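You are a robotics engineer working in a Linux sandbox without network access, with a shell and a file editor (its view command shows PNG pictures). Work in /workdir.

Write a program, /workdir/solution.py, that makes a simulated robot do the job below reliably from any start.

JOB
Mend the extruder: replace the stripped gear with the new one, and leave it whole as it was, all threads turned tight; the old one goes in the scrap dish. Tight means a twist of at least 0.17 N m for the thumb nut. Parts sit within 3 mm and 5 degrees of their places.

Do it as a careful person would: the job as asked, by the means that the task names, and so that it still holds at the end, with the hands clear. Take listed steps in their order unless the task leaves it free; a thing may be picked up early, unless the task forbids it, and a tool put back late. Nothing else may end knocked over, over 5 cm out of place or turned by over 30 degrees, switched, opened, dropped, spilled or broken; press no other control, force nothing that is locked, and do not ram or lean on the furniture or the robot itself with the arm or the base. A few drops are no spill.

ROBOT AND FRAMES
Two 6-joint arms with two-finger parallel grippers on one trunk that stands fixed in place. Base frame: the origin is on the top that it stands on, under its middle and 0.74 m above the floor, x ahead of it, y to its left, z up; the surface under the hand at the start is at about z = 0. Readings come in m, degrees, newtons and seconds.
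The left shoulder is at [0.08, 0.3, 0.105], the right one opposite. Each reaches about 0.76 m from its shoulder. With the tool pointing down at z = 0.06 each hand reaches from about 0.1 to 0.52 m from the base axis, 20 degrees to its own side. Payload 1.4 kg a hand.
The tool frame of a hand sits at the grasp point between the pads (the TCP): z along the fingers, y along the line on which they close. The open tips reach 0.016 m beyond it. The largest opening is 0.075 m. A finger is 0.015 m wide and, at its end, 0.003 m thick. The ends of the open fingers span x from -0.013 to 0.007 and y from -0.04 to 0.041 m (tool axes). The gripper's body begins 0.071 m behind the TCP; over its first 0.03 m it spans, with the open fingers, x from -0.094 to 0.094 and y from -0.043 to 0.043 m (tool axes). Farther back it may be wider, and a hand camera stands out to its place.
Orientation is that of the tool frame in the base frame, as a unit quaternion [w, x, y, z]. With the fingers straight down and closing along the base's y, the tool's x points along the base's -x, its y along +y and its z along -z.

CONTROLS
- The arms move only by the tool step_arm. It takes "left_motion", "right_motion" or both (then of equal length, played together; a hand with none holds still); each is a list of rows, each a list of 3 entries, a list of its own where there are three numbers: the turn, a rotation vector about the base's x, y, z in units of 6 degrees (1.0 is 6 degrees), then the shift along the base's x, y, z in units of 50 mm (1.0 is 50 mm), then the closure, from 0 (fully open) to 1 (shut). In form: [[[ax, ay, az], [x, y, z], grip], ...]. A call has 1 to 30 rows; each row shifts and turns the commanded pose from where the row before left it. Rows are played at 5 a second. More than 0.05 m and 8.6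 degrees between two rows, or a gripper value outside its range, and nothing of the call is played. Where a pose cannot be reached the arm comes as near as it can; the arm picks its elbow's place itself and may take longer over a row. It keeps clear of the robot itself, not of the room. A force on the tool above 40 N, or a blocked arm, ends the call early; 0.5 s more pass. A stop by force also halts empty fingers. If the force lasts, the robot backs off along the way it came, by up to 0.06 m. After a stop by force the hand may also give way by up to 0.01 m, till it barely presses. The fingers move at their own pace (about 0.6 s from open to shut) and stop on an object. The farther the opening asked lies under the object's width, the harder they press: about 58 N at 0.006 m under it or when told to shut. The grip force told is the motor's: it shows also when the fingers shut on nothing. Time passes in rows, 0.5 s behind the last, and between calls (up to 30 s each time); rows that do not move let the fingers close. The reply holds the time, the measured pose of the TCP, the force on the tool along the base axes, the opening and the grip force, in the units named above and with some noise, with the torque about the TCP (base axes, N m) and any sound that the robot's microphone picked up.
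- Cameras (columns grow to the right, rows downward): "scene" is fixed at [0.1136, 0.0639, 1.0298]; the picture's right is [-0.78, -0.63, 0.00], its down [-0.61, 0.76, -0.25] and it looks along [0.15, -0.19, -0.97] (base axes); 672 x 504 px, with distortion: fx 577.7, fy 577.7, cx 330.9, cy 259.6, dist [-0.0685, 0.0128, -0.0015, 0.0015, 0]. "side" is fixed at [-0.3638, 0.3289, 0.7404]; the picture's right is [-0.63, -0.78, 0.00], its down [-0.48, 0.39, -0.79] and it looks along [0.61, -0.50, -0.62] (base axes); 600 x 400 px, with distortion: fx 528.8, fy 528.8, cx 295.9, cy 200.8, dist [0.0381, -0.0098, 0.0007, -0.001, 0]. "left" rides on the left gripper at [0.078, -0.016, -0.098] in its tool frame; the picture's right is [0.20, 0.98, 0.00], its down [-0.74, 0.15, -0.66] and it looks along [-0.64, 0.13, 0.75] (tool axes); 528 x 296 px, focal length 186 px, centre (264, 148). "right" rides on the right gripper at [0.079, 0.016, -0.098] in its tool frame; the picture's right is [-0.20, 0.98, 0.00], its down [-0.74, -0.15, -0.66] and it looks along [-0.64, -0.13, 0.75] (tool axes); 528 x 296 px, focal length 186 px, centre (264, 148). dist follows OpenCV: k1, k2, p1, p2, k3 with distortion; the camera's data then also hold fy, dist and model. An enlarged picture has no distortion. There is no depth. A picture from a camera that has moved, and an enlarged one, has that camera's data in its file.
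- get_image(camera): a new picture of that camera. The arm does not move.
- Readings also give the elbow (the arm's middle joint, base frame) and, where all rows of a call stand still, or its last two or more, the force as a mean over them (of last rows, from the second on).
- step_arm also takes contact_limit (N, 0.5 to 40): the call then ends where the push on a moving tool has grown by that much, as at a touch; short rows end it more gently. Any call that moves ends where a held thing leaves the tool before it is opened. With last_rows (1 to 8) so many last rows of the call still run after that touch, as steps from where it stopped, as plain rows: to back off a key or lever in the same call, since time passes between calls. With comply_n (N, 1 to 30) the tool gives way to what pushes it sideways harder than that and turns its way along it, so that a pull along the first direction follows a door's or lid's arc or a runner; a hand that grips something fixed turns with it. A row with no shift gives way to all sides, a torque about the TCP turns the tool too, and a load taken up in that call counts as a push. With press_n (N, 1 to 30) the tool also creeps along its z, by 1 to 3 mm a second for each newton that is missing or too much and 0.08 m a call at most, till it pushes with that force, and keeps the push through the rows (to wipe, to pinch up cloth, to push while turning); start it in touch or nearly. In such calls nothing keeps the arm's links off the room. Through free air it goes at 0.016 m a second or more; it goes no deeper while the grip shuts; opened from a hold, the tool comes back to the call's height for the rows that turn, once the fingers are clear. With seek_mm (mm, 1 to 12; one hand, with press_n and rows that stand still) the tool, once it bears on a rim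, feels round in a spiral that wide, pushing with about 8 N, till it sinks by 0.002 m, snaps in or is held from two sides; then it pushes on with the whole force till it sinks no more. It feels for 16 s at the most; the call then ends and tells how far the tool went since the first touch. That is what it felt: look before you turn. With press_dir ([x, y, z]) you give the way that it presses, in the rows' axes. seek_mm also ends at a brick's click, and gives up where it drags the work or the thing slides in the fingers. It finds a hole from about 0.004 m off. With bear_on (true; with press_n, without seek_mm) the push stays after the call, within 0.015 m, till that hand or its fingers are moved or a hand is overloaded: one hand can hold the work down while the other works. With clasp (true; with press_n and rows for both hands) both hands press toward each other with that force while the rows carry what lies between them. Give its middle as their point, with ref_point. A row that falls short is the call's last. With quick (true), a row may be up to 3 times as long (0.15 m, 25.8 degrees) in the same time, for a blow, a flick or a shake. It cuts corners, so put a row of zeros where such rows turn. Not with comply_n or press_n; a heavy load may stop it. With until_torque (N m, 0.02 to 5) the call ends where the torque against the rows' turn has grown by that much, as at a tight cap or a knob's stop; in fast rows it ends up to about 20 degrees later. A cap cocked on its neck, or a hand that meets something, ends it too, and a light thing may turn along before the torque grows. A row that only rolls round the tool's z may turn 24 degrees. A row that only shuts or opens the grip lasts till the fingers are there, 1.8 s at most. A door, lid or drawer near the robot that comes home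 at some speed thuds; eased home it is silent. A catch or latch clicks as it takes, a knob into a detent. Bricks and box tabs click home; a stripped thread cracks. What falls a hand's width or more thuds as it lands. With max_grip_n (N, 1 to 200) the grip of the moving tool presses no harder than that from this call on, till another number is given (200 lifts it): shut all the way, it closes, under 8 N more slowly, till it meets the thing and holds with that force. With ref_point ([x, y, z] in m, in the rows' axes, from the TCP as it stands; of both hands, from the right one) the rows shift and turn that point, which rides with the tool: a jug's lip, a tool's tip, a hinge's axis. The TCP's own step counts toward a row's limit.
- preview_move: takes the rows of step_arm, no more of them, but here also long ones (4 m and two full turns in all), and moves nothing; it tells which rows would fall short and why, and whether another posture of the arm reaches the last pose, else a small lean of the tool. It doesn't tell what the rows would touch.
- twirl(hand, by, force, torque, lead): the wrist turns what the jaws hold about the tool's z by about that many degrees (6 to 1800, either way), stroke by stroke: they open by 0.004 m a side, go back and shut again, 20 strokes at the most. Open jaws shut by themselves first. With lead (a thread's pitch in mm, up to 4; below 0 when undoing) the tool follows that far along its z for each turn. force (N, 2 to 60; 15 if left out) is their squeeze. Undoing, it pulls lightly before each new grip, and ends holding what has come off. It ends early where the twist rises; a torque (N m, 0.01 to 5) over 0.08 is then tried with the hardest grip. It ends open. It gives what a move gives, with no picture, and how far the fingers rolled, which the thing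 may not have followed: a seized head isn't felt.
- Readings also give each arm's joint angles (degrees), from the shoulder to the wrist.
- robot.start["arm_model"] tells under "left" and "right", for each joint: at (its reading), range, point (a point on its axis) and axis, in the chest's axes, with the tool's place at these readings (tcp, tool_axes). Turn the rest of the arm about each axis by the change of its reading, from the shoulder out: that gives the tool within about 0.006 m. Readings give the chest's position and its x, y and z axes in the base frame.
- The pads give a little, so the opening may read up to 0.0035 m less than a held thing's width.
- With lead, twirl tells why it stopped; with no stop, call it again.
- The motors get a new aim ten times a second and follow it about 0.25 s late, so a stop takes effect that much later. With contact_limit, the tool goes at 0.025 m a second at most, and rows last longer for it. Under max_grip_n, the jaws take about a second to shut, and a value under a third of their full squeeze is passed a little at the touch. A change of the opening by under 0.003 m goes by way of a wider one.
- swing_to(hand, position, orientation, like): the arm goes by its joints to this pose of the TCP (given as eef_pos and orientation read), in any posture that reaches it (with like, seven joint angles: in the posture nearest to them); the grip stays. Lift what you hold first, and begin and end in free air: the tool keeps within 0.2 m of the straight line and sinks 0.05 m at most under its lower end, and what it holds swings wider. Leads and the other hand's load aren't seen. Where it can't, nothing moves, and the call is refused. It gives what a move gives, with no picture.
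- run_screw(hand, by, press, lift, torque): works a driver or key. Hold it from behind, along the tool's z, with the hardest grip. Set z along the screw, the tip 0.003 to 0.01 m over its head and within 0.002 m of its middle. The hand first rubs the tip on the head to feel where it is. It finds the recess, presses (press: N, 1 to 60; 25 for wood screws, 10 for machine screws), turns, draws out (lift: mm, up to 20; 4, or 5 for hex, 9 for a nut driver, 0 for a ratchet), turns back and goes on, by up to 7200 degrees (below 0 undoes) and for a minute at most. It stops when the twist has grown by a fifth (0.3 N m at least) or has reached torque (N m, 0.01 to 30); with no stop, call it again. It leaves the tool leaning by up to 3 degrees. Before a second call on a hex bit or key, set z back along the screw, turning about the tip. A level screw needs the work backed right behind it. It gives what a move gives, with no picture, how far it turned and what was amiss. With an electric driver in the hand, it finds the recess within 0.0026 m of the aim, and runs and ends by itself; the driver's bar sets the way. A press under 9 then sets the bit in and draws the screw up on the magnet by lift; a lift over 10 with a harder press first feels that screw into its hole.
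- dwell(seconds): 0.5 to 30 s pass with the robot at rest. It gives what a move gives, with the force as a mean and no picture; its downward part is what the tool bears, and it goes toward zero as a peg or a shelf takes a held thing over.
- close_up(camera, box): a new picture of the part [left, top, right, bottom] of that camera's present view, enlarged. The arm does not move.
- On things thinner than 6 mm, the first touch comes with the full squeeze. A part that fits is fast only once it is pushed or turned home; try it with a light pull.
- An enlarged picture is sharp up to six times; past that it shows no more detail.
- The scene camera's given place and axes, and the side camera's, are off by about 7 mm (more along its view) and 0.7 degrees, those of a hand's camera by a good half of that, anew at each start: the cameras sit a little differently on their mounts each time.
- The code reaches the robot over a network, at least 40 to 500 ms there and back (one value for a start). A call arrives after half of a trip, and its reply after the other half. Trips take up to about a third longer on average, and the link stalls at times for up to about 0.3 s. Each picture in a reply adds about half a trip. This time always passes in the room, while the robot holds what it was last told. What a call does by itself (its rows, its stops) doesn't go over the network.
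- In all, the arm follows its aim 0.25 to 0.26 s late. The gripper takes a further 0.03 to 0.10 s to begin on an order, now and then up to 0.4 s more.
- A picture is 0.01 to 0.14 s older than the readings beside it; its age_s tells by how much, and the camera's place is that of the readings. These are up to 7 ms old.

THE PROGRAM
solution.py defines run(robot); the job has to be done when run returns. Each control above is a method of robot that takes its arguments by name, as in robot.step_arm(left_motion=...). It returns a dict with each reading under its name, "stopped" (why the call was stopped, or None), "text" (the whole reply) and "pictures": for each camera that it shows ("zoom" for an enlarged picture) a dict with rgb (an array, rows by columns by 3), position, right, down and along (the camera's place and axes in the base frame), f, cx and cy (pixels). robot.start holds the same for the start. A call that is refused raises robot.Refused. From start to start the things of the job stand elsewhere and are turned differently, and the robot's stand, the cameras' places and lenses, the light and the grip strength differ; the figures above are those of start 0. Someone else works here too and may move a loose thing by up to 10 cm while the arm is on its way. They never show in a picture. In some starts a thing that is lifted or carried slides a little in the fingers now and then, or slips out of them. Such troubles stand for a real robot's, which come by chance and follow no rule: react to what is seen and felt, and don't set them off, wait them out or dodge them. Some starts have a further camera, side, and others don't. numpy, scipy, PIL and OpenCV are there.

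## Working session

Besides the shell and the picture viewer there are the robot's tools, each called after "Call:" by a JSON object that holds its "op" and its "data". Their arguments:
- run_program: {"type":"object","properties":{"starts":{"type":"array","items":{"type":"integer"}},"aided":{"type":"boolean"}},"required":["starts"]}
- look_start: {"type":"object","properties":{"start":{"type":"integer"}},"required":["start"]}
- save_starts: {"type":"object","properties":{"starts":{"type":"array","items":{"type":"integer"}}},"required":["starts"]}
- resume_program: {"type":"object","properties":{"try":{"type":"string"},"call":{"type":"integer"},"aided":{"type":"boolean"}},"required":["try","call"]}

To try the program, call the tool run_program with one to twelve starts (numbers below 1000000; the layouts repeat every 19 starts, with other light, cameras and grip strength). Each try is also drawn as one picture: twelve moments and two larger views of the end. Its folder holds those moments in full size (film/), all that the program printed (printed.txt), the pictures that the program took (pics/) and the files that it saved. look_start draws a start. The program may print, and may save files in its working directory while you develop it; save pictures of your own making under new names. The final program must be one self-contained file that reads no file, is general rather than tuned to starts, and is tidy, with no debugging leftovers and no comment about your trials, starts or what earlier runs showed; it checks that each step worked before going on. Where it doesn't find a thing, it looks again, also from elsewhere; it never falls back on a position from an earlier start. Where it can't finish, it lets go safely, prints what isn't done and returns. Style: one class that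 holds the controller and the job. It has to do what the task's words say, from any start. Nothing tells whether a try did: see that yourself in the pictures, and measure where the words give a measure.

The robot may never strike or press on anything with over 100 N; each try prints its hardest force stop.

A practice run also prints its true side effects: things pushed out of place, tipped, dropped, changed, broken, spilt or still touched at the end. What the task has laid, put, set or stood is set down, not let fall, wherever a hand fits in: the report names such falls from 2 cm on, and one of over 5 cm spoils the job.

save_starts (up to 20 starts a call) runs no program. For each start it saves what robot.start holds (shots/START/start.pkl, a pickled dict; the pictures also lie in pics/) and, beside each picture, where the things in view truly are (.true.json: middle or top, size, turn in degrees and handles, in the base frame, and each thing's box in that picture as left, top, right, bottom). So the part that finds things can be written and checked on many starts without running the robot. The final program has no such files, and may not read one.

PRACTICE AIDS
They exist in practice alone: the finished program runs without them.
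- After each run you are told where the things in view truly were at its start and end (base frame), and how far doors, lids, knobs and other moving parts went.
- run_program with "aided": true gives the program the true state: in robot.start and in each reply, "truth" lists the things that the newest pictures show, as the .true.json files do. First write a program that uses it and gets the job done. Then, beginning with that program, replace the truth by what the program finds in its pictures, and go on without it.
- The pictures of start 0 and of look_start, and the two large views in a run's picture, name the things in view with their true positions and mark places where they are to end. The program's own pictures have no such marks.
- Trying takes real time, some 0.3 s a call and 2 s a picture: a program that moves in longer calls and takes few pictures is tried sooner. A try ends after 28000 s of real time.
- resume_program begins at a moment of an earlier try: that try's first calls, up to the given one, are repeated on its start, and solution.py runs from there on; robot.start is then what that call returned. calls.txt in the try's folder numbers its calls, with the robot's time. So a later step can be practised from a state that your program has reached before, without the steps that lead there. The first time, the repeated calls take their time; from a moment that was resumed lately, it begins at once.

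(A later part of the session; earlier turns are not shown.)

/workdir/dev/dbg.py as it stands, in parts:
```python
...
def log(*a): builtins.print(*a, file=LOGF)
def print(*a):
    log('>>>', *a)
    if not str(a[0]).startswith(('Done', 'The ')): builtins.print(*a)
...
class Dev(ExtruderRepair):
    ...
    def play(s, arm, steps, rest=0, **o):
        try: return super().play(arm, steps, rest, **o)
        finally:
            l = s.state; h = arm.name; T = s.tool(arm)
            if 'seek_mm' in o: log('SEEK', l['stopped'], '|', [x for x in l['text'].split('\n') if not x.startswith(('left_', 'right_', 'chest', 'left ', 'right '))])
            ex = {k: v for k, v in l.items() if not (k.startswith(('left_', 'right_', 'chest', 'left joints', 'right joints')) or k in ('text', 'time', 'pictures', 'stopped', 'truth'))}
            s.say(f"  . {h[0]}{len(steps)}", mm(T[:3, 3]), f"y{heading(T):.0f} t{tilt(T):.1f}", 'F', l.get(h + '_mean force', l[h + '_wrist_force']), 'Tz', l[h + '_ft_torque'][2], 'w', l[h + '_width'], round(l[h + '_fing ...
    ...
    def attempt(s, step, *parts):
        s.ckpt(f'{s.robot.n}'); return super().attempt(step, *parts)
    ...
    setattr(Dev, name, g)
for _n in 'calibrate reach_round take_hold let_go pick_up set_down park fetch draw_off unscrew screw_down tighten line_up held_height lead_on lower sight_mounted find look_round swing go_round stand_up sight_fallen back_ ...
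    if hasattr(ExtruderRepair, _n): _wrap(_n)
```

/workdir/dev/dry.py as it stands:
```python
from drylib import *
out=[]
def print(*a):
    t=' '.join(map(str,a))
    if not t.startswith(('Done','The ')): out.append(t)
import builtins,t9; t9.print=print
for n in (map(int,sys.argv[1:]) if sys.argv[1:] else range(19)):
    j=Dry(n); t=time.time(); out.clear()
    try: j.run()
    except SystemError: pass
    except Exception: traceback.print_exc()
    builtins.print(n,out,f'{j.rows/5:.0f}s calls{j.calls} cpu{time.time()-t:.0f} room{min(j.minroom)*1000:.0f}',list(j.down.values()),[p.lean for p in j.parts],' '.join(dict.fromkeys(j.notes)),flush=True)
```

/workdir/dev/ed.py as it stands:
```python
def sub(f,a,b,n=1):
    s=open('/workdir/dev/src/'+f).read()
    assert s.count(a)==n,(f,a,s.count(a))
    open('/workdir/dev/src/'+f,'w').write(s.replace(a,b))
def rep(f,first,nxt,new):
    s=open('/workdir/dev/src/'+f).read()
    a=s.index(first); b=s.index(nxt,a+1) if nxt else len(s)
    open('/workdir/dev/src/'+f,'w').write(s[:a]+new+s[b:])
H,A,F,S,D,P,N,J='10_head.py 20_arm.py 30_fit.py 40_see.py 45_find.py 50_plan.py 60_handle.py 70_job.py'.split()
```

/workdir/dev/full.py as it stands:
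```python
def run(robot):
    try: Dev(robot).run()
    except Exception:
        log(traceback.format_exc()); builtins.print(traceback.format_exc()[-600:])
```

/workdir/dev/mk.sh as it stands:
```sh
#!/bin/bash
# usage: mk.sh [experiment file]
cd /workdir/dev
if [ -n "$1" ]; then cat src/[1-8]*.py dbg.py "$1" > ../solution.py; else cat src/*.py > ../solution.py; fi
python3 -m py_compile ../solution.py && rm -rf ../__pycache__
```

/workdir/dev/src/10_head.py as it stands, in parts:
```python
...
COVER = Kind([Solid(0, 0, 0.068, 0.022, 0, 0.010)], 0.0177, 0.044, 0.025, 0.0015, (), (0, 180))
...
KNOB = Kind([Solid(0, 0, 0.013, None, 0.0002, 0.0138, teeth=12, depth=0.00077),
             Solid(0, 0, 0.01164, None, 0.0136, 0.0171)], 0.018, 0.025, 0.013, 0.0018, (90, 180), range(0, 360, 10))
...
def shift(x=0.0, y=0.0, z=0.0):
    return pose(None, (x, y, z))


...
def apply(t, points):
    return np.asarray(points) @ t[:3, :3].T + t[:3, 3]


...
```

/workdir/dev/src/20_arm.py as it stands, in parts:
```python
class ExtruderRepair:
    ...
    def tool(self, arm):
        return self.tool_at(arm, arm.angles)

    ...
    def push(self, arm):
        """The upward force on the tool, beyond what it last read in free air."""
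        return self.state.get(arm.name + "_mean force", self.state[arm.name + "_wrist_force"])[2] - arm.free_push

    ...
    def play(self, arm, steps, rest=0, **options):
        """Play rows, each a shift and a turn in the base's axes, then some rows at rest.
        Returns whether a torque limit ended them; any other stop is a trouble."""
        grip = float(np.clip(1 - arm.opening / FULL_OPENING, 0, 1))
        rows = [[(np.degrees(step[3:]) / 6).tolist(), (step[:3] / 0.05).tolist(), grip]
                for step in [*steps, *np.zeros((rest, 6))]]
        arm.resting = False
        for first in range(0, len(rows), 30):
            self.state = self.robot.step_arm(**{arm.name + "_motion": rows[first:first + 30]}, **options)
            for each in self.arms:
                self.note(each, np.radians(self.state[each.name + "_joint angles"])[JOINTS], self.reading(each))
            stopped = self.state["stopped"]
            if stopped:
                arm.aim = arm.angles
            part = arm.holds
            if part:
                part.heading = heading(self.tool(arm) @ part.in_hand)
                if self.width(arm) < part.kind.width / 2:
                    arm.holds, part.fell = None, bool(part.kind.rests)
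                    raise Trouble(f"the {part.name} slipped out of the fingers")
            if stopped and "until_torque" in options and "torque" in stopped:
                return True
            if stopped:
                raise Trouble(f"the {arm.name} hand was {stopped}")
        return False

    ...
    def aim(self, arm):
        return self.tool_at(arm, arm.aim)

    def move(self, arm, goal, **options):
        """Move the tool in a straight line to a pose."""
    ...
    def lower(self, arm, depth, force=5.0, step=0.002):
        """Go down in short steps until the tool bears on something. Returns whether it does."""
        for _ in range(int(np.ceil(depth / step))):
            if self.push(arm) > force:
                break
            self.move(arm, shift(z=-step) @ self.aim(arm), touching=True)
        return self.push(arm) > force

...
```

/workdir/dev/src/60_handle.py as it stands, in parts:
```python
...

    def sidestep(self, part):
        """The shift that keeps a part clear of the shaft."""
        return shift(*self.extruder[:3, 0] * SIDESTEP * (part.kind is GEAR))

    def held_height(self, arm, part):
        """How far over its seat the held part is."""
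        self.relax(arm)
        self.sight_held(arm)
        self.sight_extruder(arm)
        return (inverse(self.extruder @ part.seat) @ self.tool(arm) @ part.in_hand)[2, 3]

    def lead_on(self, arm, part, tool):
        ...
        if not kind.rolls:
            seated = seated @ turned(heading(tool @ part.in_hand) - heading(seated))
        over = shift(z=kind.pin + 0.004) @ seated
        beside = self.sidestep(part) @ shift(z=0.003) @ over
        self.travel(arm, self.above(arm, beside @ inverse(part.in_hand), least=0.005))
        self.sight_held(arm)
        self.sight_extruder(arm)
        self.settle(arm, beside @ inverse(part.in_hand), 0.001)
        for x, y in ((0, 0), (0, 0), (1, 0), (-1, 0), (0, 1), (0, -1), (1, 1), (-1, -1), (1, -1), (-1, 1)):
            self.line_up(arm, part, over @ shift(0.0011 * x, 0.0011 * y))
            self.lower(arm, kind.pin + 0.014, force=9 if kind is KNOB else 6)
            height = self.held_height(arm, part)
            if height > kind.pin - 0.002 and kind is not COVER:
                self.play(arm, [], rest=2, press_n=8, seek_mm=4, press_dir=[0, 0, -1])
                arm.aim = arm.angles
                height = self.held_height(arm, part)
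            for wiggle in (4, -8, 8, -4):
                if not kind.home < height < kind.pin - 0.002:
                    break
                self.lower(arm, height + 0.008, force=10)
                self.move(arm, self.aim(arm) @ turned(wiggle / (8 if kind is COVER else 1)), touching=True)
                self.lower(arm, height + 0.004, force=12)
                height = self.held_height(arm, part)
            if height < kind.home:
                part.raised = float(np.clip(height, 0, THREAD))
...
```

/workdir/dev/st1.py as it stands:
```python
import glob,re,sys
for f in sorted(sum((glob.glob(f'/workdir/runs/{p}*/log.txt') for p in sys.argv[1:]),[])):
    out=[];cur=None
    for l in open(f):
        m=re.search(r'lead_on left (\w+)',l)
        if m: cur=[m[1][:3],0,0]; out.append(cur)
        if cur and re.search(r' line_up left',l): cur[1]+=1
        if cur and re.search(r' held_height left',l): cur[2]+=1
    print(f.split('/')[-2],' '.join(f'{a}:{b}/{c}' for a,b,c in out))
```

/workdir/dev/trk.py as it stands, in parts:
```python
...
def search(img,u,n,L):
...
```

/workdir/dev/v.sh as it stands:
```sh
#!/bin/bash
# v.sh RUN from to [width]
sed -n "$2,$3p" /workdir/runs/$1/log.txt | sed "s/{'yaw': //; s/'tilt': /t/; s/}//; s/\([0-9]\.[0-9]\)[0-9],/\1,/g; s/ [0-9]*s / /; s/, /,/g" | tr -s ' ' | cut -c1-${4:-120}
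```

Call:
{"op": "resume_program", "data": {"try": "025_start315", "call": 654, "aided": true}}

```text
start 315: the program ran to its end; ended at 1198 s after 53 calls; force stops 0; side effects: none; picture: runs/027_start315/film.png
truly, at the start (base frame, m): new gear middle [0.205, -0.206, 0.01], turned -119.0 degrees; extruder cover middle [0.235, 0.03, 0.087], turned -90.0 degrees; thumb nut middle [0.235, 0.086, 0.099], turned -90.0 degrees; thumb nut middle [0.235, -0.026, 0.099], turned -90.0 degrees; feed knob middle [0.235, 0.039, 0.103], turned -90.0 degrees; scrap top [0.313, -0.094, 0.004], turned 70.0 degrees; scrap dish middle [0.313, -0.094, 0.013], turned 70.0 degrees; leaflet middle [0.528, 0.02, 0.133], turned -84.0 degrees; filament spool middle [0.615, -0.51, 0.033], turned 144.0 degrees; stock carton middle [0.615, 0.55, 0.055], turned -95.0 degrees
truly, at the end (base frame, m): new gear middle [0.235, 0.015, 0.069], turned -137.0 degrees; extruder cover middle [0.235, 0.031, 0.087], turned -91.0 degrees; thumb nut middle [0.235, 0.086, 0.099], turned -84.0 degrees; thumb nut middle [0.235, -0.026, 0.099], turned -87.0 degrees; feed knob middle [0.235, 0.039, 0.103], turned -91.0 degrees; stripped gear middle [0.314, -0.092, 0.014], turned 21.0 degrees; scrap top [0.313, -0.094, 0.004], turned 70.0 degrees; scrap dish middle [0.313, -0.094, 0.013], turned 70.0 degrees; leaflet middle [0.528, 0.02, 0.133], turned -84.0 degrees; filament spool middle [0.615, -0.51, 0.033], turned 144.0 degrees
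```

```bash
cd /workdir/dev && r=$(ls ../runs | tail -1); echo $r; n=$(grep -n " lower left" ../runs/$r/log.txt | head -1 | cut -d: -f1); ./v.sh $r $n $((n+45)) 420 | grep -v "fit\["
```

```text
027_start315
#685 lower left 0.027
#686 . l1 [245.2 35.8 127.8] y-61 t0.0 F [0.5,-1.2,0.93] Tz 0.0 w 0.0235 50 
 TRUE feed knob [235. 39. 118.] -91.0,t0
#687 . l1 [245.5 35.2 126.2] y-61 t0.1 F [0.5,-1.1,0.77] Tz 0.0 w 0.0235 50 
 TRUE feed knob [235. 39. 116.] -91.0,t0
#688 . l1 [245.5 35.3 123.7] y-61 t0.1 F [0.7,-1.1,0.96] Tz 0.02 w 0.0235 50 
 TRUE feed knob [235. 39. 113.] -91.0,t0
#689 . l1 [245.9 36. 121.4] y-60 t0.2 F [0.7,-1.7,0.85] Tz 0.03 w 0.0235 50 
 TRUE feed knob [235. 39. 111.] -91.0,t0
#690 . l1 [246. 35.6 119.5] y-60 t0.2 F [0.5,-1.3,0.84] Tz 0.0 w 0.0235 50 
 TRUE feed knob [235. 39. 109.] -91.0,t0
#691 . l1 [245.9 35.7 117.5] y-60 t0.2 F [0.6,-1.3,0.8] Tz 0.02 w 0.0235 50 
 TRUE feed knob [235. 39. 106.] -91.0,t0
#692 . l1 [246. 36.2 114.7] y-60 t0.2 F [1.2,-2.2,0.88] Tz 0.02 w 0.0235 49 
 TRUE feed knob [235. 39. 105.] -91.0,t0
#693 . l1 [245.8 35.6 113.5] y-61 t0.2 F [1.0,-1.5,0.84] Tz 0.02 w 0.0235 50 
 TRUE feed knob [235. 39. 104.] -91.0,t0
#694 . l1 [245.9 35.7 112.1] y-60 t0.1 F [0.7,-1.2,0.69] Tz 0.06 w 0.0235 50 
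 TRUE feed knob [235. 39. 103.] -91.0,t0
#695 . l1 [246.1 35.8 110.8] y-60 t0.3 F [1.6,-3.4,4.61] Tz 0.01 w 0.0235 51 {'heard': 'snap'
#696 . l1 [246.1 35.9 110.4] y-60 t0.6 F [2.2,-3.8,9.23] Tz 0.05 w 0.0235 50 
#696 lower -> True
#696 held_height left feed knob
#697 . l1 [246.1 35.7 111. ] y-60 t0.6 F [-1.5,2.2,-2.33] Tz -0.01 w 0.0235 50 
#698 held [ 1. -0.1 17.3] axis [-1. 0.5] at [245.1 36.3 93.6]
#699 held_height -> -0.0007 raised 0.0
#699 lower left 0.012
#700 . l1 [245.8 36.3 110.4] y-60 t0.6 F [1.0,-3.2,6.74] Tz 0.03 w 0.0235 50 
#701 . l1 [245.8 36.2 110.2] y-61 t0.7 F [0.9,-3.1,9.91] Tz 0.01 w 0.0235 50 
#702 . l1 [245.7 36. 109.9] y-61 t1.1 F [1.2,-4.0,14.44] Tz 0.02 w 0.0235 50 
#702 lower -> True
#702 let_go left
#703 . l1 [246.1 36.3 111. ] y-60 t1.6 F [0.7,-2.6,3.65] Tz 0.01 w 0.0235 50 
#704 . l0 [246.1 36.1 110.9] y-61 t1.6 F [-0.6,0.1,0.02] Tz -0.02 w 0.0388 0 
#705 . l3 [247.8 34.5 131.2] y-61 t2.3 F [-0.6,0.7,-0.6] Tz 0.0 w 0.0388 0 
#705 sight_mounted left feed knob
#707 sight_mounted -> True raised -0.8
```

```bash
cd /workdir/dev && python3 - <<'EOF'
from ed import *
sub(N,"if height > kind.pin - 0.002 and kind is not COVER:","if height > kind.pin - 0.002:")
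EOF
cat > x30.py <<'EOF'
class Off(Dev):
    def line_up(s, arm, part, where):
        k = s.__dict__.setdefault('tried', {}); k[part.name] = k.get(part.name, 0) + 1
        a = 1.3 * len(k)
        return super().line_up(arm, part, shift(0.0025 * np.cos(a), 0.0025 * np.sin(a)) @ where if k[part.name] == 1 else where)
def run(robot):
    j = Off(robot, '/workdir/runs/025_start315/ck_231.pkl'); j.state = robot.start
    try:
        for p in (j.new_gear, j.cover, *j.nuts, j.knob): j.attempt(j.put_on, p)
    except Exception: builtins.print(traceback.format_exc()[-600:])
EOF
./mk.sh x30.py; grep -n "CKPT\|Done" ../runs/025_start315/log.txt | tr '\n' ' '
```

```text
1:CKPT 0 42:>>> Done: find the things. 43:CKPT 13 95:>>> Done: take off the feed knob. 96:CKPT 39 206:>>> Done: take off the first thumb nut. 207:CKPT 104 319:>>> Done: take off the second thumb nut. 320:CKPT 170 375:>>> Done: take off the cover. 376:CKPT 198 437:>>> Done: put the stripped gear in the scrap dish. 438:CKPT 231 672:>>> Done: put on the new gear. 673:CKPT 350 878:>>> Done: put on the cover. 879:CKPT 458 1049:>>> Done: put on the first thumb nut. 1050:CKPT 559 1210:>>> Done: put on the second thumb nut. 1211:CKPT 654 1783:>>> Done: put on the feed knob. 1784:CKPT 954 1788:>>> Done: draw the hands clear. 
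```

Call:
{"op": "resume_program", "data": {"try": "025_start315", "call": 231, "aided": true}}

```text
start 315: the program ran to its end; ended at 1545 s after 680 calls; force stops 0; side effects: none; picture: runs/028_start315/film.png
truly, at the start (base frame, m): new gear middle [0.205, -0.206, 0.01], turned -119.0 degrees; extruder cover middle [0.235, 0.03, 0.087], turned -90.0 degrees; thumb nut middle [0.235, 0.086, 0.099], turned -90.0 degrees; thumb nut middle [0.235, -0.026, 0.099], turned -90.0 degrees; feed knob middle [0.235, 0.039, 0.103], turned -90.0 degrees; scrap top [0.313, -0.094, 0.004], turned 70.0 degrees; scrap dish middle [0.313, -0.094, 0.013], turned 70.0 degrees; leaflet middle [0.528, 0.02, 0.133], turned -84.0 degrees; filament spool middle [0.615, -0.51, 0.033], turned 144.0 degrees; stock carton middle [0.615, 0.55, 0.055], turned -95.0 degrees
truly, at the end (base frame, m): new gear middle [0.235, 0.015, 0.069], turned -128.0 degrees; extruder cover middle [0.234, 0.031, 0.087], turned -90.0 degrees; thumb nut middle [0.235, 0.086, 0.099], turned -64.0 degrees; thumb nut middle [0.235, -0.026, 0.099], turned -96.0 degrees; feed knob middle [0.235, 0.039, 0.103], turned -90.0 degrees; stripped gear middle [0.314, -0.092, 0.014], turned 21.0 degrees; scrap top [0.313, -0.094, 0.004], turned 70.0 degrees; scrap dish middle [0.313, -0.094, 0.013], turned 70.0 degrees; leaflet middle [0.528, 0.02, 0.133], turned -84.0 degrees; filament spool middle [0.615, -0.51, 0.033], turned 144.0 degrees
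Trouble: the new gear slipped out of the fingers.
Trouble: the cover slipped out of the fingers.
Trouble: the cover slipped out of the fingers.
Trouble: the left hand was stopped in row 2 (left hand): it sank and bears again, or is held from two sides; the commanded pose is now the measured one.
Trouble: the second thumb nut is not where it was.
Trouble: the left hand was stopped in row 2 (left hand): it sank and bears again, or is held from two sides; the commanded pose is now the measured one.
```

```bash
cd /workdir/dev && r=$(ls ../runs | tail -1); echo $r; python3 st1.py $r; grep -A7 "^SEEK" ../runs/$r/log.txt | grep -v "fit\[" | tr -s ' ' | cut -c1-330
```

```text
028_start315
028_start315 new:0/0 new:6/11 cov:0/0 cov:3/5 fir:1/1 fir:1/1 sec:1/1 fee:1/1 fee:1/1
SEEK None | ['time: 609.4', 'the left tool went since the first touch: [-0.0002, -0.0002, 0.0]']
#317 609s . l0 [243.9 15.8 105.7] y-91 t1.4 F [-0.2, -0.9, 8.61] Tz 0.01 w 0.0146 50 {'the left tool went since the first touch': [-0.0002, -0.0002, 0.0]}
#317 609s held_height left new gear
#318 611s . l1 [244. 15.8 105.7] y-91 t1.4 F [0.12, -0.86, 6.96] Tz -0.01 w 0.0146 49 
#319 611s held [ 0.4 -0.2 27.1] axis [0.2 0.2] at [243.7 16.4 78.6]
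#320 611s held_height -> 0.0203 raised 0.0
--
SEEK None | ['time: 648.2', 'the left tool went since the first touch: [-0.0001, -0.0002, 0.0]']
#340 648s . l0 [242.8 15.2 105.8] y-91 t0.8 F [0.01, -1.12, 8.44] Tz 0.04 w 0.0146 51 {'the left tool went since the first touch': [-0.0001, -0.0002, 0.0]}
#340 648s held_height left new gear
 TRUE new gear [233. 19. 90.] {'yaw': -128.0, 'tilt': 1}
#341 650s . l1 [242.7 15.2 105.8] y-91 t0.8 F [-0.78, 1.45, 2.73] Tz -0.01 w 0.0146 50 
#342 650s held [ 0.4 -0.2 27. ] axis [0.4 0.1] at [241.9 16.2 79. ]
--
SEEK None | ['time: 690.6', 'the left tool went since the first touch: [-0.0001, -0.0002, 0.0]']
#366 691s . l0 [244.2 15. 105.9] y-90 t1.5 F [0.0, -0.88, 8.56] Tz 0.05 w 0.0146 50 {'the left tool went since the first touch': [-0.0001, -0.0002, 0.0]}
#366 691s held_height left new gear
#367 692s . l1 [244.2 15. 105.9] y-91 t1.5 F [0.85, -1.61, 9.0] Tz 0.02 w 0.0146 50 
#368 692s held [ 0.3 -0.2 27.1] axis [0.7 0.1] at [243.3 16.1 78.8]
#369 692s held_height -> 0.0203 raised 0.0
--
SEEK None | ['time: 736.0', 'the left tool went since the first touch: [0.0, -0.0004, 0.0001]']
#394 736s . l0 [242.2 14.2 105.6] y-90 t2.7 F [-0.03, -0.55, 8.43] Tz -0.01 w 0.0146 50 {'the left tool went since the first touch': [0.0, -0.0004, 0.0001]}
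#394 736s held_height left new gear
#395 737s . l1 [242.2 14.2 105.7] y-90 t2.7 F [-0.98, 1.6, 6.73] Tz -0.01 w 0.0146 50 
#396 737s held [ 0.2 -0.2 27. ] axis [0.9 0.1] at [241. 16.1 78.9]
#397 737s held_height -> 0.0204 raised 0.0
--
SEEK None | ['time: 784.0', 'the left tool went since the first touch: [-0.0001, -0.0004, 0.0]']
#424 784s . l0 [244. 14.6 105.7] y-90 t1.7 F [-0.16, -0.75, 8.49] Tz -0.01 w 0.0146 50 {'the left tool went since the first touch': [-0.0001, -0.0004, 0.0]}
#424 784s held_height left new gear
#425 785s . l1 [244. 14.6 105.7] y-90 t1.7 F [-1.19, 2.22, 3.39] Tz 0.04 w 0.0146 50 
#426 785s held [ 0.1 -0.2 27. ] axis [1.2 0.1] at [243.1 15.7 78.7]
#427 785s held_height -> 0.0202 raised 0.0
--
SEEK None | ['time: 928.5', 'the left tool went since the first touch: [0.0, -0.0007, 0.0]']
#532 928s . l0 [241.7 42.7 125.7] y-90 t1.9 F [0.0, -0.26, 8.54] Tz -0.02 w 0.0432 50 {'the left tool went since the first touch': [0.0, -0.0007, 0.0]}
#532 928s held_height left cover
#533 930s . l1 [241.4 42.6 125.7] y-90 t1.9 F [1.95, -1.86, 9.96] Tz -0.02 w 0.0432 50 
#534 930s held [-14.2 -0.1 17.6] axis [0.1 0.1] at [240.9 29.2 108. ]
#535 930s held_height -> 0.0263 raised 0.0
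--
SEEK None | ['time: 967.4', 'the left tool went since the first touch: [-0.0004, -0.0007, 0.0001]']
#556 967s . l0 [243.6 43.6 125.7] y-91 t0.8 F [0.21, -0.3, 8.37] Tz 0.05 w 0.0432 50 {'the left tool went since the first touch': [-0.0004, -0.0007, 0.0001]}
#556 967s held_height left cover
#557 969s . l1 [243.6 43.7 125.7] y-90 t0.8 F [-0.98, 1.4, 4.94] Tz 0.03 w 0.0432 50 
#558 969s held [-14.2 -0.1 17.5] axis [0.2 0.1] at [242.6 29.6 108.2]
#559 969s held_height -> 0.0263 raised 0.0
--
SEEK stopped in row 2 (left hand): it sank and bears again, or is held from two sides; the commanded pose is now the measured one | ['time: 1061.5', 'the left tool went since the first touch: [0.0037, 0.0012, -0.0067]', 'stopped in row 2 (left hand): it sank and bears again, or is held from two sides; the commanded pose is now t
#628 1062s . l0 [244.8 83.9 117.3] y40 t0.8 F [0.34, 0.62, 7.78] Tz -0.03 w 0.0235 50 stopped in row 2 (left hand): it sank and bears again, or is held from two sides; the commanded pose is now the measured one {'the left tool went since the first touch': [0.0037, 0.0012, -0.0067], 'stopped in row 2 (left hand)': 'it sank and be
>>> Trouble: the left hand was stopped in row 2 (left hand): it sank and bears again, or is held from two sides; the commanded pose is now the measured one.
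#628 1062s back_off first thumb nut
#629 1063s . l1 [244.8 83.8 117.3] y40 t0.7 F [1.64, -1.68, 3.94] Tz -0.01 w 0.0235 50 
 TRUE thumb nut [236. 85. 121.] {'yaw': -32.0, 'tilt': 0}
#630 1064s . l3 [245.9 83.1 134.8] y40 t0.3 F [-0.07, -0.18, -1.65] Tz -0.02 w 0.0235 50 
#630 1064s put_on first thumb nut
--
SEEK stopped in row 2 (left hand): it sank and bears again, or is held from two sides; the commanded pose is now the measured one | ['time: 1504.1', 'the left tool went since the first touch: [-0.0002, -0.0007, -0.0127]', 'heard: snap', 'stopped in row 2 (left hand): it sank and bears again, or is held from two sides; the comman
#873 1504s . l0 [245.7 36.6 109.9] y-61 t0.8 F [0.61, -2.25, 5.53] Tz -0.05 w 0.0235 50 stopped in row 2 (left hand): it sank and bears again, or is held from two sides; the commanded pose is now the measured one {'the left tool went since the first touch': [-0.0002, -0.0007, -0.0127], 'heard': 'snap', 'stopped in row 2 (left ha
>>> Trouble: the left hand was stopped in row 2 (left hand): it sank and bears again, or is held from two sides; the commanded pose is now the measured one.
#873 1504s back_off feed knob
#874 1505s . l1 [245.7 36.6 109.9] y-61 t0.8 F [2.38, -3.05, 5.26] Tz -0.03 w 0.0235 50 
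 TRUE feed knob [236. 38. 131.] {'yaw': -90.0, 'tilt': 1}
#875 1507s . l4 [246. 35.6 138.1] y-61 t1.1 F [-1.07, 1.45, -0.85] Tz -0.02 w 0.0235 50 {'heard': 'pop'}
#875 1507s put_on feed knob
```

```bash
cd /workdir/dev && n=$(grep -n "line_up left new" ../runs/028_start315/log.txt | sed -n 2p | cut -d: -f1); ./v.sh 028_start315 $n $((n+44)) 100 | grep -v "n3 sh"
```

```text
#322 line_up left new gear [244.3 12.9 84. ]
#323 held [ 0.4 -0.2 27.1] axis [0.1 0.1] at [243.6 14.4 86.2]
#324 fit[58] n14 sh0.82 e313 [-0.8 -0.4 0.2] [-0.1 0.1 0.1] 0.6s
 TRUE new gear [234. 15. 95.] -128.0,t0
#325 . l1 [244.4 12.5 111.7] y-91 t0.4 F [-1.3,2.2,-1.05] Tz 0.03 w 0.0146 50 
#326 held [ 0.4 -0.2 27.1] axis [0.1 0.1] at [243.5 13.1 84.7]
#327 fit[60] n14 sh0.85 e302 [-0.7 -0.2 -0.1] [-0. 0.1 0.1] 0.3s
#328 . l1 [244.8 12.3 111.8] y-91 t0.4 F [-0.6,0.9,-0.41] Tz 0.0 w 0.0146 50 
#329 held [ 0.4 -0.2 27.1] axis [0.1 0.1] at [243.8 12.9 84.7]
#330 fit[62] n14 sh0.81 e301 [-0.1 -0. -0. ] [-0. 0. 0.] 0.6s
 TRUE new gear [235. 15. 95.] -128.0,t0
#331 . l1 [245.7 12.2 111.1] y-91 t0.4 F [-0.7,1.4,-0.79] Tz 0.01 w 0.0146 50 
 TRUE new gear [235. 15. 94.] -128.0,t0
#332 . l1 [244.9 12.3 111. ] y-91 t0.4 F [0.0,-0.2,0.62] Tz 0.03 w 0.0146 50 
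#332 lower left 0.035
 TRUE new gear [234. 17. 93.] -128.0,t0
#333 . l1 [244.6 13.5 109.7] y-90 t0.3 F [0.3,-0.4,0.48] Tz 0.0 w 0.0146 50 
 TRUE new gear [234. 18. 91.] -128.0,t1
#334 . l1 [244.1 14.8 107.7] y-90 t0.5 F [0.8,-1.0,0.66] Tz 0.0 w 0.0146 50 
 TRUE new gear [233. 19. 90.] -128.0,t1
#335 . l1 [243.7 15.4 106.3] y-90 t0.6 F [0.5,-2.8,6.28] Tz 0.01 w 0.0146 50 
#336 . l1 [243.5 15.5 105.8] y-90 t0.5 F [0.8,-2.6,10.19] Tz 0.03 w 0.0146 50 
#336 lower -> True
#336 held_height left new gear
#337 . l1 [243.4 16. 106.4] y-90 t0.4 F [0.7,-2.8,5.94] Tz 0.0 w 0.0146 50 
#338 held [ 0.4 -0.2 27.1] axis [0.2 0.1] at [242.4 16.7 79.2]
#339 fit[64] n14 sh0.78 e326 [ 0. -0.4 -0.1] [-0. 0. -0.] 0.6s
#339 held_height -> 0.0203 raised 0.0
 TRUE new gear [234. 19. 90.] -128.0,t1
SEEK None | ['time: 648.2','the left tool went since the first touch: [-0.0001,-0.0002,0.0]']
#340 . l0 [242.8 15.2 105.8] y-91 t0.8 F [0.0,-1.1,8.44] Tz 0.04 w 0.0146 51 {'the left tool went si
#340 held_height left new gear
 TRUE new gear [233. 19. 90.] -128.0,t1
#341 . l1 [242.7 15.2 105.8] y-91 t0.8 F [-0.7,1.4,2.73] Tz -0.01 w 0.0146 50 
#342 held [ 0.4 -0.2 27. ] axis [0.4 0.1] at [241.9 16.2 79. ]
#343 fit[66] n14 sh0.78 e328 [ 0.4 -1. -0.3] [-0.1 -0. -0.2] 0.5s
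#343 held_height -> 0.0203 raised 0.0
#343 draw_off left new gear
 TRUE new gear [232. 17. 92.] -128.0,t0
#344 . l1 [242.9 14.5 108.7] y-91 t0.4 F [-1.2,2.0,-1.35] Tz 0.0 w 0.0146 50 
```

```bash
cd /workdir/dev && python3 - <<'EOF'
from ed import *
sub(N,'''        for x, y in ((0, 0), (0, 0), (1, 0), (-1, 0), (0, 1), (0, -1), (1, 1), (-1, -1), (1, -1), (-1, 1)):
            self.line_up(arm, part, over @ shift(0.0011 * x, 0.0011 * y))
            self.lower(arm, kind.pin + 0.014, force=9 if kind is KNOB else 6)
            height = self.held_height(arm, part)
            if height > kind.pin - 0.002:
                self.play(arm, [], rest=2, press_n=8, seek_mm=4, press_dir=[0, 0, -1])
                arm.aim = arm.angles
                height = self.held_height(arm, part)
''','''        for x, y in ((0, 0), (0, 0), (1, 0), (-1, 0), (0, 1), (0, -1)):
            offset = shift(0.0011 * x, 0.0011 * y)
            self.line_up(arm, part, over @ offset)
            self.find_pin(arm, part, apply(seated @ offset, (0, 0, kind.pin)))
            self.lower(arm, kind.pin + 0.01, force=9 if kind is KNOB else 6)
            height = self.held_height(arm, part)
''')
sub(N,'''    def sidestep(self''','''    def find_pin(self, arm, part, tip):
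        """Steer the held part down onto the tip of its pin, against the drift that the joints' friction
        gives it. Where it bears on the tip, it slides there lightly, and at last feels round for it."""
        for _ in range(12):
            x, y, sunk = tip - (self.tool(arm) @ part.in_hand)[:3, 3]
            if sunk > 0.002:
                return
            self.move(arm, shift(0.6 * x, 0.6 * y, -0.0015 * (self.push(arm) < 3)) @ self.aim(arm), touching=True)
        self.play(arm, [], rest=2, press_n=8, seek_mm=4, press_dir=[0, 0, -1])
        arm.aim = arm.angles

    def sidestep(self''')
sub(A,'''        Returns whether a torque limit ended them; any other stop is a trouble."""''','''        Returns whether a torque limit or a search ended them; any other stop is a trouble."""''')
sub(A,'''            if stopped and "until_torque" in options and "torque" in stopped:''','''            if stopped and ("seek_mm" in options or "until_torque" in options and "torque" in stopped):''')
s=open('dbg.py').read().replace("line_up held_height","line_up find_pin held_height"); open('dbg.py','w').write(s)
EOF
./mk.sh x30.py
```

```text
(no output)
```

Call:
{"op": "resume_program", "data": {"try": "025_start315", "call": 231, "aided": true}}

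```text
start 315: the program ran to its end; ended at 1136 s after 416 calls; force stops 0; side effects: none; picture: runs/029_start315/film.png
truly, at the start (base frame, m): new gear middle [0.205, -0.206, 0.01], turned -119.0 degrees; extruder cover middle [0.235, 0.03, 0.087], turned -90.0 degrees; thumb nut middle [0.235, 0.086, 0.099], turned -90.0 degrees; thumb nut middle [0.235, -0.026, 0.099], turned -90.0 degrees; feed knob middle [0.235, 0.039, 0.103], turned -90.0 degrees; scrap top [0.313, -0.094, 0.004], turned 70.0 degrees; scrap dish middle [0.313, -0.094, 0.013], turned 70.0 degrees; leaflet middle [0.528, 0.02, 0.133], turned -84.0 degrees; filament spool middle [0.615, -0.51, 0.033], turned 144.0 degrees; stock carton middle [0.615, 0.55, 0.055], turned -95.0 degrees
truly, at the end (base frame, m): new gear middle [0.235, 0.015, 0.069], turned -128.0 degrees; extruder cover middle [0.235, 0.03, 0.087], turned -90.0 degrees; thumb nut middle [0.235, 0.086, 0.099], turned -67.0 degrees; thumb nut middle [0.235, -0.026, 0.099], turned -81.0 degrees; feed knob middle [0.235, 0.039, 0.103], turned -90.0 degrees; stripped gear middle [0.314, -0.092, 0.014], turned 21.0 degrees; scrap top [0.313, -0.094, 0.004], turned 70.0 degrees; scrap dish middle [0.313, -0.094, 0.013], turned 70.0 degrees; leaflet middle [0.528, 0.02, 0.133], turned -84.0 degrees; filament spool middle [0.615, -0.51, 0.033], turned 144.0 degrees
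Trouble: the second thumb nut is not where it was.
```

```bash
cd /workdir/dev && r=$(ls ../runs | tail -1); echo $r; python3 st1.py $r; sed -n '/ find_pin left/,/ lower left/p' ../runs/$r/log.txt | grep -v TRUE | sed 's/^#[0-9]* [0-9]*s//; s/Tz.*//' | tr -s ' ' | cut -c1-110
```

```text
029_start315
029_start315 new:1/1 cov:1/1 fir:1/1 sec:1/1 fee:1/1
 find_pin left new gear 
 . l1 [245.2 15.4 110.4] y-90 t0.4 F [-0.55, 2.03, -0.81] 
 . l1 [245. 15.2 110.2] y-90 t0.4 F [-0.18, 0.88, -0.07] 
 . l1 [244.3 14.8 108.4] y-90 t0.3 F [0.02, 0.81, -0.01] 
 . l1 [244.5 13.7 107.6] y-90 t0.3 F [0.17, 0.31, 0.6] 
 . l1 [244.5 13.9 105.8] y-90 t0.4 F [0.06, 0.18, 0.84] 
 . l1 [244.4 13.5 105.4] y-90 t0.4 F [-0.23, 0.49, 0.23] 
 . l1 [244.8 13.8 102.4] y-90 t0.4 F [0.46, -1.1, 0.69] 
 lower left 0.031
 find_pin left cover 
 . l1 [243.8 43.3 127.7] y-90 t0.3 F [-1.2, 1.45, -1.23] 
 . l1 [244.5 42.1 126.9] y-90 t0.1 F [-0.4, 1.14, -0.55] 
 . l1 [244.7 41.7 125.5] y-90 t0.1 F [0.16, 0.35, 0.0] 
 . l1 [244.9 41.5 123.6] y-90 t0.1 F [0.29, -0.2, 0.48] 
 . l1 [245. 41.6 122.8] y-90 t0.1 F [-0.06, 0.21, 0.51] 
 . l1 [245. 41.4 121.3] y-90 t0.1 F [0.12, -0.17, 0.28] 
 lower left 0.035
 find_pin left first thumb nut 
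 . l1 [243.7 81.7 126.1] y41 t0.5 F [-0.21, 0.25, 0.63] 
 . l1 [243.9 82.4 124.9] y41 t0.5 F [0.17, -0.74, 0.76] 
 . l1 [244.6 83.8 121.7] y41 t0.7 F [0.9, -1.13, 0.63] 
 . l1 [244.5 83.7 121.2] y41 t0.7 F [1.02, -0.79, 0.55] 
 lower left 0.021
 find_pin left second thumb nut 
 . l1 [244.8 -29.7 125.3] y19 t4.5 F [0.27, -1.11, 0.61] 
 . l1 [244.4 -29.1 123.7] y19 t4.5 F [0.77, -2.26, 1.54] 
 . l1 [244.4 -29.1 123.7] y19 t4.5 F [0.51, -2.48, 1.27] 
 . l1 [244.4 -28.5 122.5] y19 t4.4 F [0.57, -3.36, 0.92] 
 . l1 [244.1 -28.5 122.2] y19 t4.4 F [0.99, -2.83, 0.7] 
 . l1 [244.1 -28.6 119.9] y19 t4.3 F [0.86, -2.74, 0.22] 
 lower left 0.021
 find_pin left feed knob 
 . l1 [246.2 36.4 128.2] y-60 t0.6 F [0.7, -0.81, 0.43] 
 . l1 [245. 37.1 125. ] y-60 t0.4 F [1.98, -2.37, 0.76] 
 . l1 [245.1 36. 124. ] y-60 t0.6 F [1.29, -1.58, 0.76] 
 . l1 [245.1 36. 123.3] y-60 t0.9 F [1.92, -2.58, 3.98] 
 . l1 [245.6 35.6 122.5] y-60 t1.0 F [0.7, -1.69, 1.59] 
 . l1 [245.3 35.7 120.7] y-60 t1.0 F [1.46, -1.92, 0.95] 
 lower left 0.023
```

```bash
cd /workdir/dev && cat > sl.py <<'EOF'
import glob,re,sys
for f in sorted(sum((glob.glob(f'/workdir/runs/{p}*/log.txt') for p in sys.argv[1:]),[])):
    L=open(f).read().split('\n')
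    for i,l in enumerate(L):
        m=re.search(r'Trouble: the (.*) slipped',l)
        if m:
            key=m[1].split()[-1] if 'gear' not in m[1] else m[1]
            ctx=[re.sub(r'^#\d+ \d+s\s+','',x).split()[0] for x in L[max(0,i-30):i] if re.match(r'#\d+ \d+s\s+(go_round|draw_off|take_hold|line_up|lead_on|set_down|lower|park|pick_up) left|.*right',x) and ' . ' not in x][-3:]
            pos=[re.search(r'\[.*?\]',x)[0] for x in L[i-4:i] if re.search(r' \. [lr]\d',x)][-1:]
            tr=[x.split('TRUE')[1] for x in L[i-3:i+25] if 'TRUE' in x and key in x][-1:]
            print(f.split('/')[-2],m[1],ctx,pos,re.sub(r"\s+"," ",str(tr)).replace("'yaw': ","").replace("'tilt': ","t"))
EOF
python3 sl.py 01 02
```

```text
017_start11 first thumb nut ['park', 'set_down', 'go_round'] ['[257.8 301.2  40.1]'] [" thumb nut [260. 307. 7.] {-100.0, t0}"]
017_start11 new gear ['park', 'set_down', 'go_round'] ['[140.2 -64.5  51.6]'] [" new gear [149. -67. 10.] {-105.0, t0}"]
017_start16 first thumb nut ['park', 'set_down', 'go_round'] ['[316.8 122.5  38.7]'] [" thumb nut [313. 106. 13.] {26.0, t90}"]
017_start2 stripped gear ['park', 'set_down', 'go_round'] ['[197.  -15.4  49.5]'] [" stripped gear [240. -63. 10.] {-65.0, t0}"]
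018_start0 first thumb nut ['park', 'set_down', 'go_round'] ['[258.9 301.5  74.9]'] [" thumb nut [287. 267. 7.] {-93.0, t0}"]
018_start0 cover ['go_round', 'take_hold', 'draw_off'] ['[231.1  35.6 108.8]'] [" extruder cover [236. 30. 90.] {-90.0, t0}"]
018_start0 feed knob ['take_hold', 'lead_on', 'go_round'] ['[108.9  92.6 117.1]'] [" feed knob [ 84. 104. 26.] {-65.0, t1}"]
018_start11 cover ['go_round', 'take_hold', 'draw_off'] ['[231.5  23.3 116. ]'] [" extruder cover [236. 29. 92.] {-90.0, t0}"]
018_start16 first thumb nut ['park', 'set_down', 'go_round'] ['[338.1 380.8  65.4]'] [" thumb nut [341. 404. 7.] {-106.0, t180}"]
018_start17 feed knob ['take_hold', 'lead_on', 'go_round'] ['[325.1 331.7 124.5]'] [" feed knob [332. 440. 26.] {-84.0, t0}"]
019_start16 new gear ['park', 'set_down', 'go_round'] ['[256.7 387.6  90.4]'] [" new gear [217. 317. 10.] {67.0, t0}"]
020_start124 cover ['park', 'set_down', 'go_round'] ['[236.8 203.1  40.3]'] [" extruder cover [232. 198. 5.] {0.0, t0}"]
025_start304 cover ['park', 'set_down', 'go_round'] ['[299.5 244.1  38.5]'] [" extruder cover [283. 238. 5.] {31.0, t0}"]
025_start315 new gear ['take_hold', 'lead_on', 'go_round'] ['[155.9 -76.4 137.6]'] [" new gear [137. -75. 10.] {-120.0, t0}"]
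025_start315 cover ['pick_up', 'go_round', 'take_hold'] ['[281.  200.7  33.3]'] [" extruder cover [278. 199. 22.] {2.0, t0}"]
025_start315 cover ['take_hold', 'lead_on', 'go_round'] ['[277.5 103.8 142.7]'] [" extruder cover [286. 154. 5.] {-20.0, t0}"]
025_start319 first thumb nut ['take_hold', 'lead_on', 'go_round'] ['[238.  129.2 141.4]'] [" thumb nut [312. 140. 7.] {78.0, t0}"]
025_start321 cover ['take_hold', 'lead_on', 'go_round'] ['[330.7 344.7 134.5]'] [" extruder cover [336. 372. 6.] {-151.0, t0}"]
028_start315 new gear ['take_hold', 'lead_on', 'go_round'] ['[160.5 -73.5 139.5]'] [" new gear [134. -89. 10.] {-120.0, t0}"]
028_start315 cover ['pick_up', 'go_round', 'take_hold'] ['[268.8 199.8  34.1]'] [" extruder cover [279. 199. 22.] {1.0, t1}"]
028_start315 cover ['take_hold', 'lead_on', 'go_round'] ['[275.4 191.6 133.9]'] [" extruder cover [289. 193. 21.] {2.0, t0}"]
```

```bash
cd /workdir/dev && (OMP_NUM_THREADS=1 timeout 560 python3 dry.py 2 3 5 8 > /tmp/d1.txt 2>&1 &) ; OMP_NUM_THREADS=1 timeout 540 python3 dry.py 16 17 14 7 > /tmp/d2.txt 2>&1; sleep 25; cat /tmp/d1.txt /tmp/d2.txt | cut -c1-220; ./mk.sh full.py; cp -r src src_old4
```

```text
2 [] 700s calls337 cpu56 room6 ['sw170', 'sw170'] [0, 0, 0, 0, 0, 0] l:feed@[26, 30] l:first@[20, -2] l:second@[28, -4] l:cover@[24, 42] l:stripped@[24, -15] view0.68 view0.69
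3 [] 762s calls358 cpu91 room6 ['sw170', 'sw170'] [0, 0, 4, 0, 0, 0] l:feed@[26, 42] l:first@[8, 12] l:second@[34, 42] l:cover@[24, 22] l:stripped@[14, -2] r:stripped@[25, -27]
5 [] 764s calls358 cpu115 room6 ['sw170', 'sw170'] [0, 0, 4, 0, 0, 0] l:feed@[26, 42] l:first@[8, 12] l:second@[36, 42] l:cover@[24, 22] l:stripped@[14, -2] r:stripped@[20, -23]
16 [] 761s calls399 cpu107 room6 ['sw70', 'sw170'] [0, 0, 0, 0, 0, 0] l:feed@[30, 22] l:first@[30, 2] l:second@[20, -4] l:cover@[28, 38] l:stripped@[10, 9]
17 [] 696s calls337 cpu44 room6 ['sw170', 'sw170'] [0, 0, 0, 0, 0, 0] l:feed@[36, 8] view0.68 l:first@[18, -2] l:second@[44, 32] l:cover@[28, 36] l:stripped@[10, 9]
14 [] 713s calls337 cpu69 room6 ['sw170', 'sw170'] [0, 0, 0, 0, 0, 0] l:feed@[14, -2] l:first@[20, 42] l:second@[18, -6] l:cover@[28, 36] l:stripped@[24, -15] view0.68 view0.69
7 [] 709s calls337 cpu48 room6 ['sw170', 'sw170'] [0, 0, 0, 0, 0, 0] l:feed@[34, 24] l:first@[34, 6] l:second@[44, 32] l:cover@[30, 34] l:stripped@[23, -6] view0.68 view0.69
```

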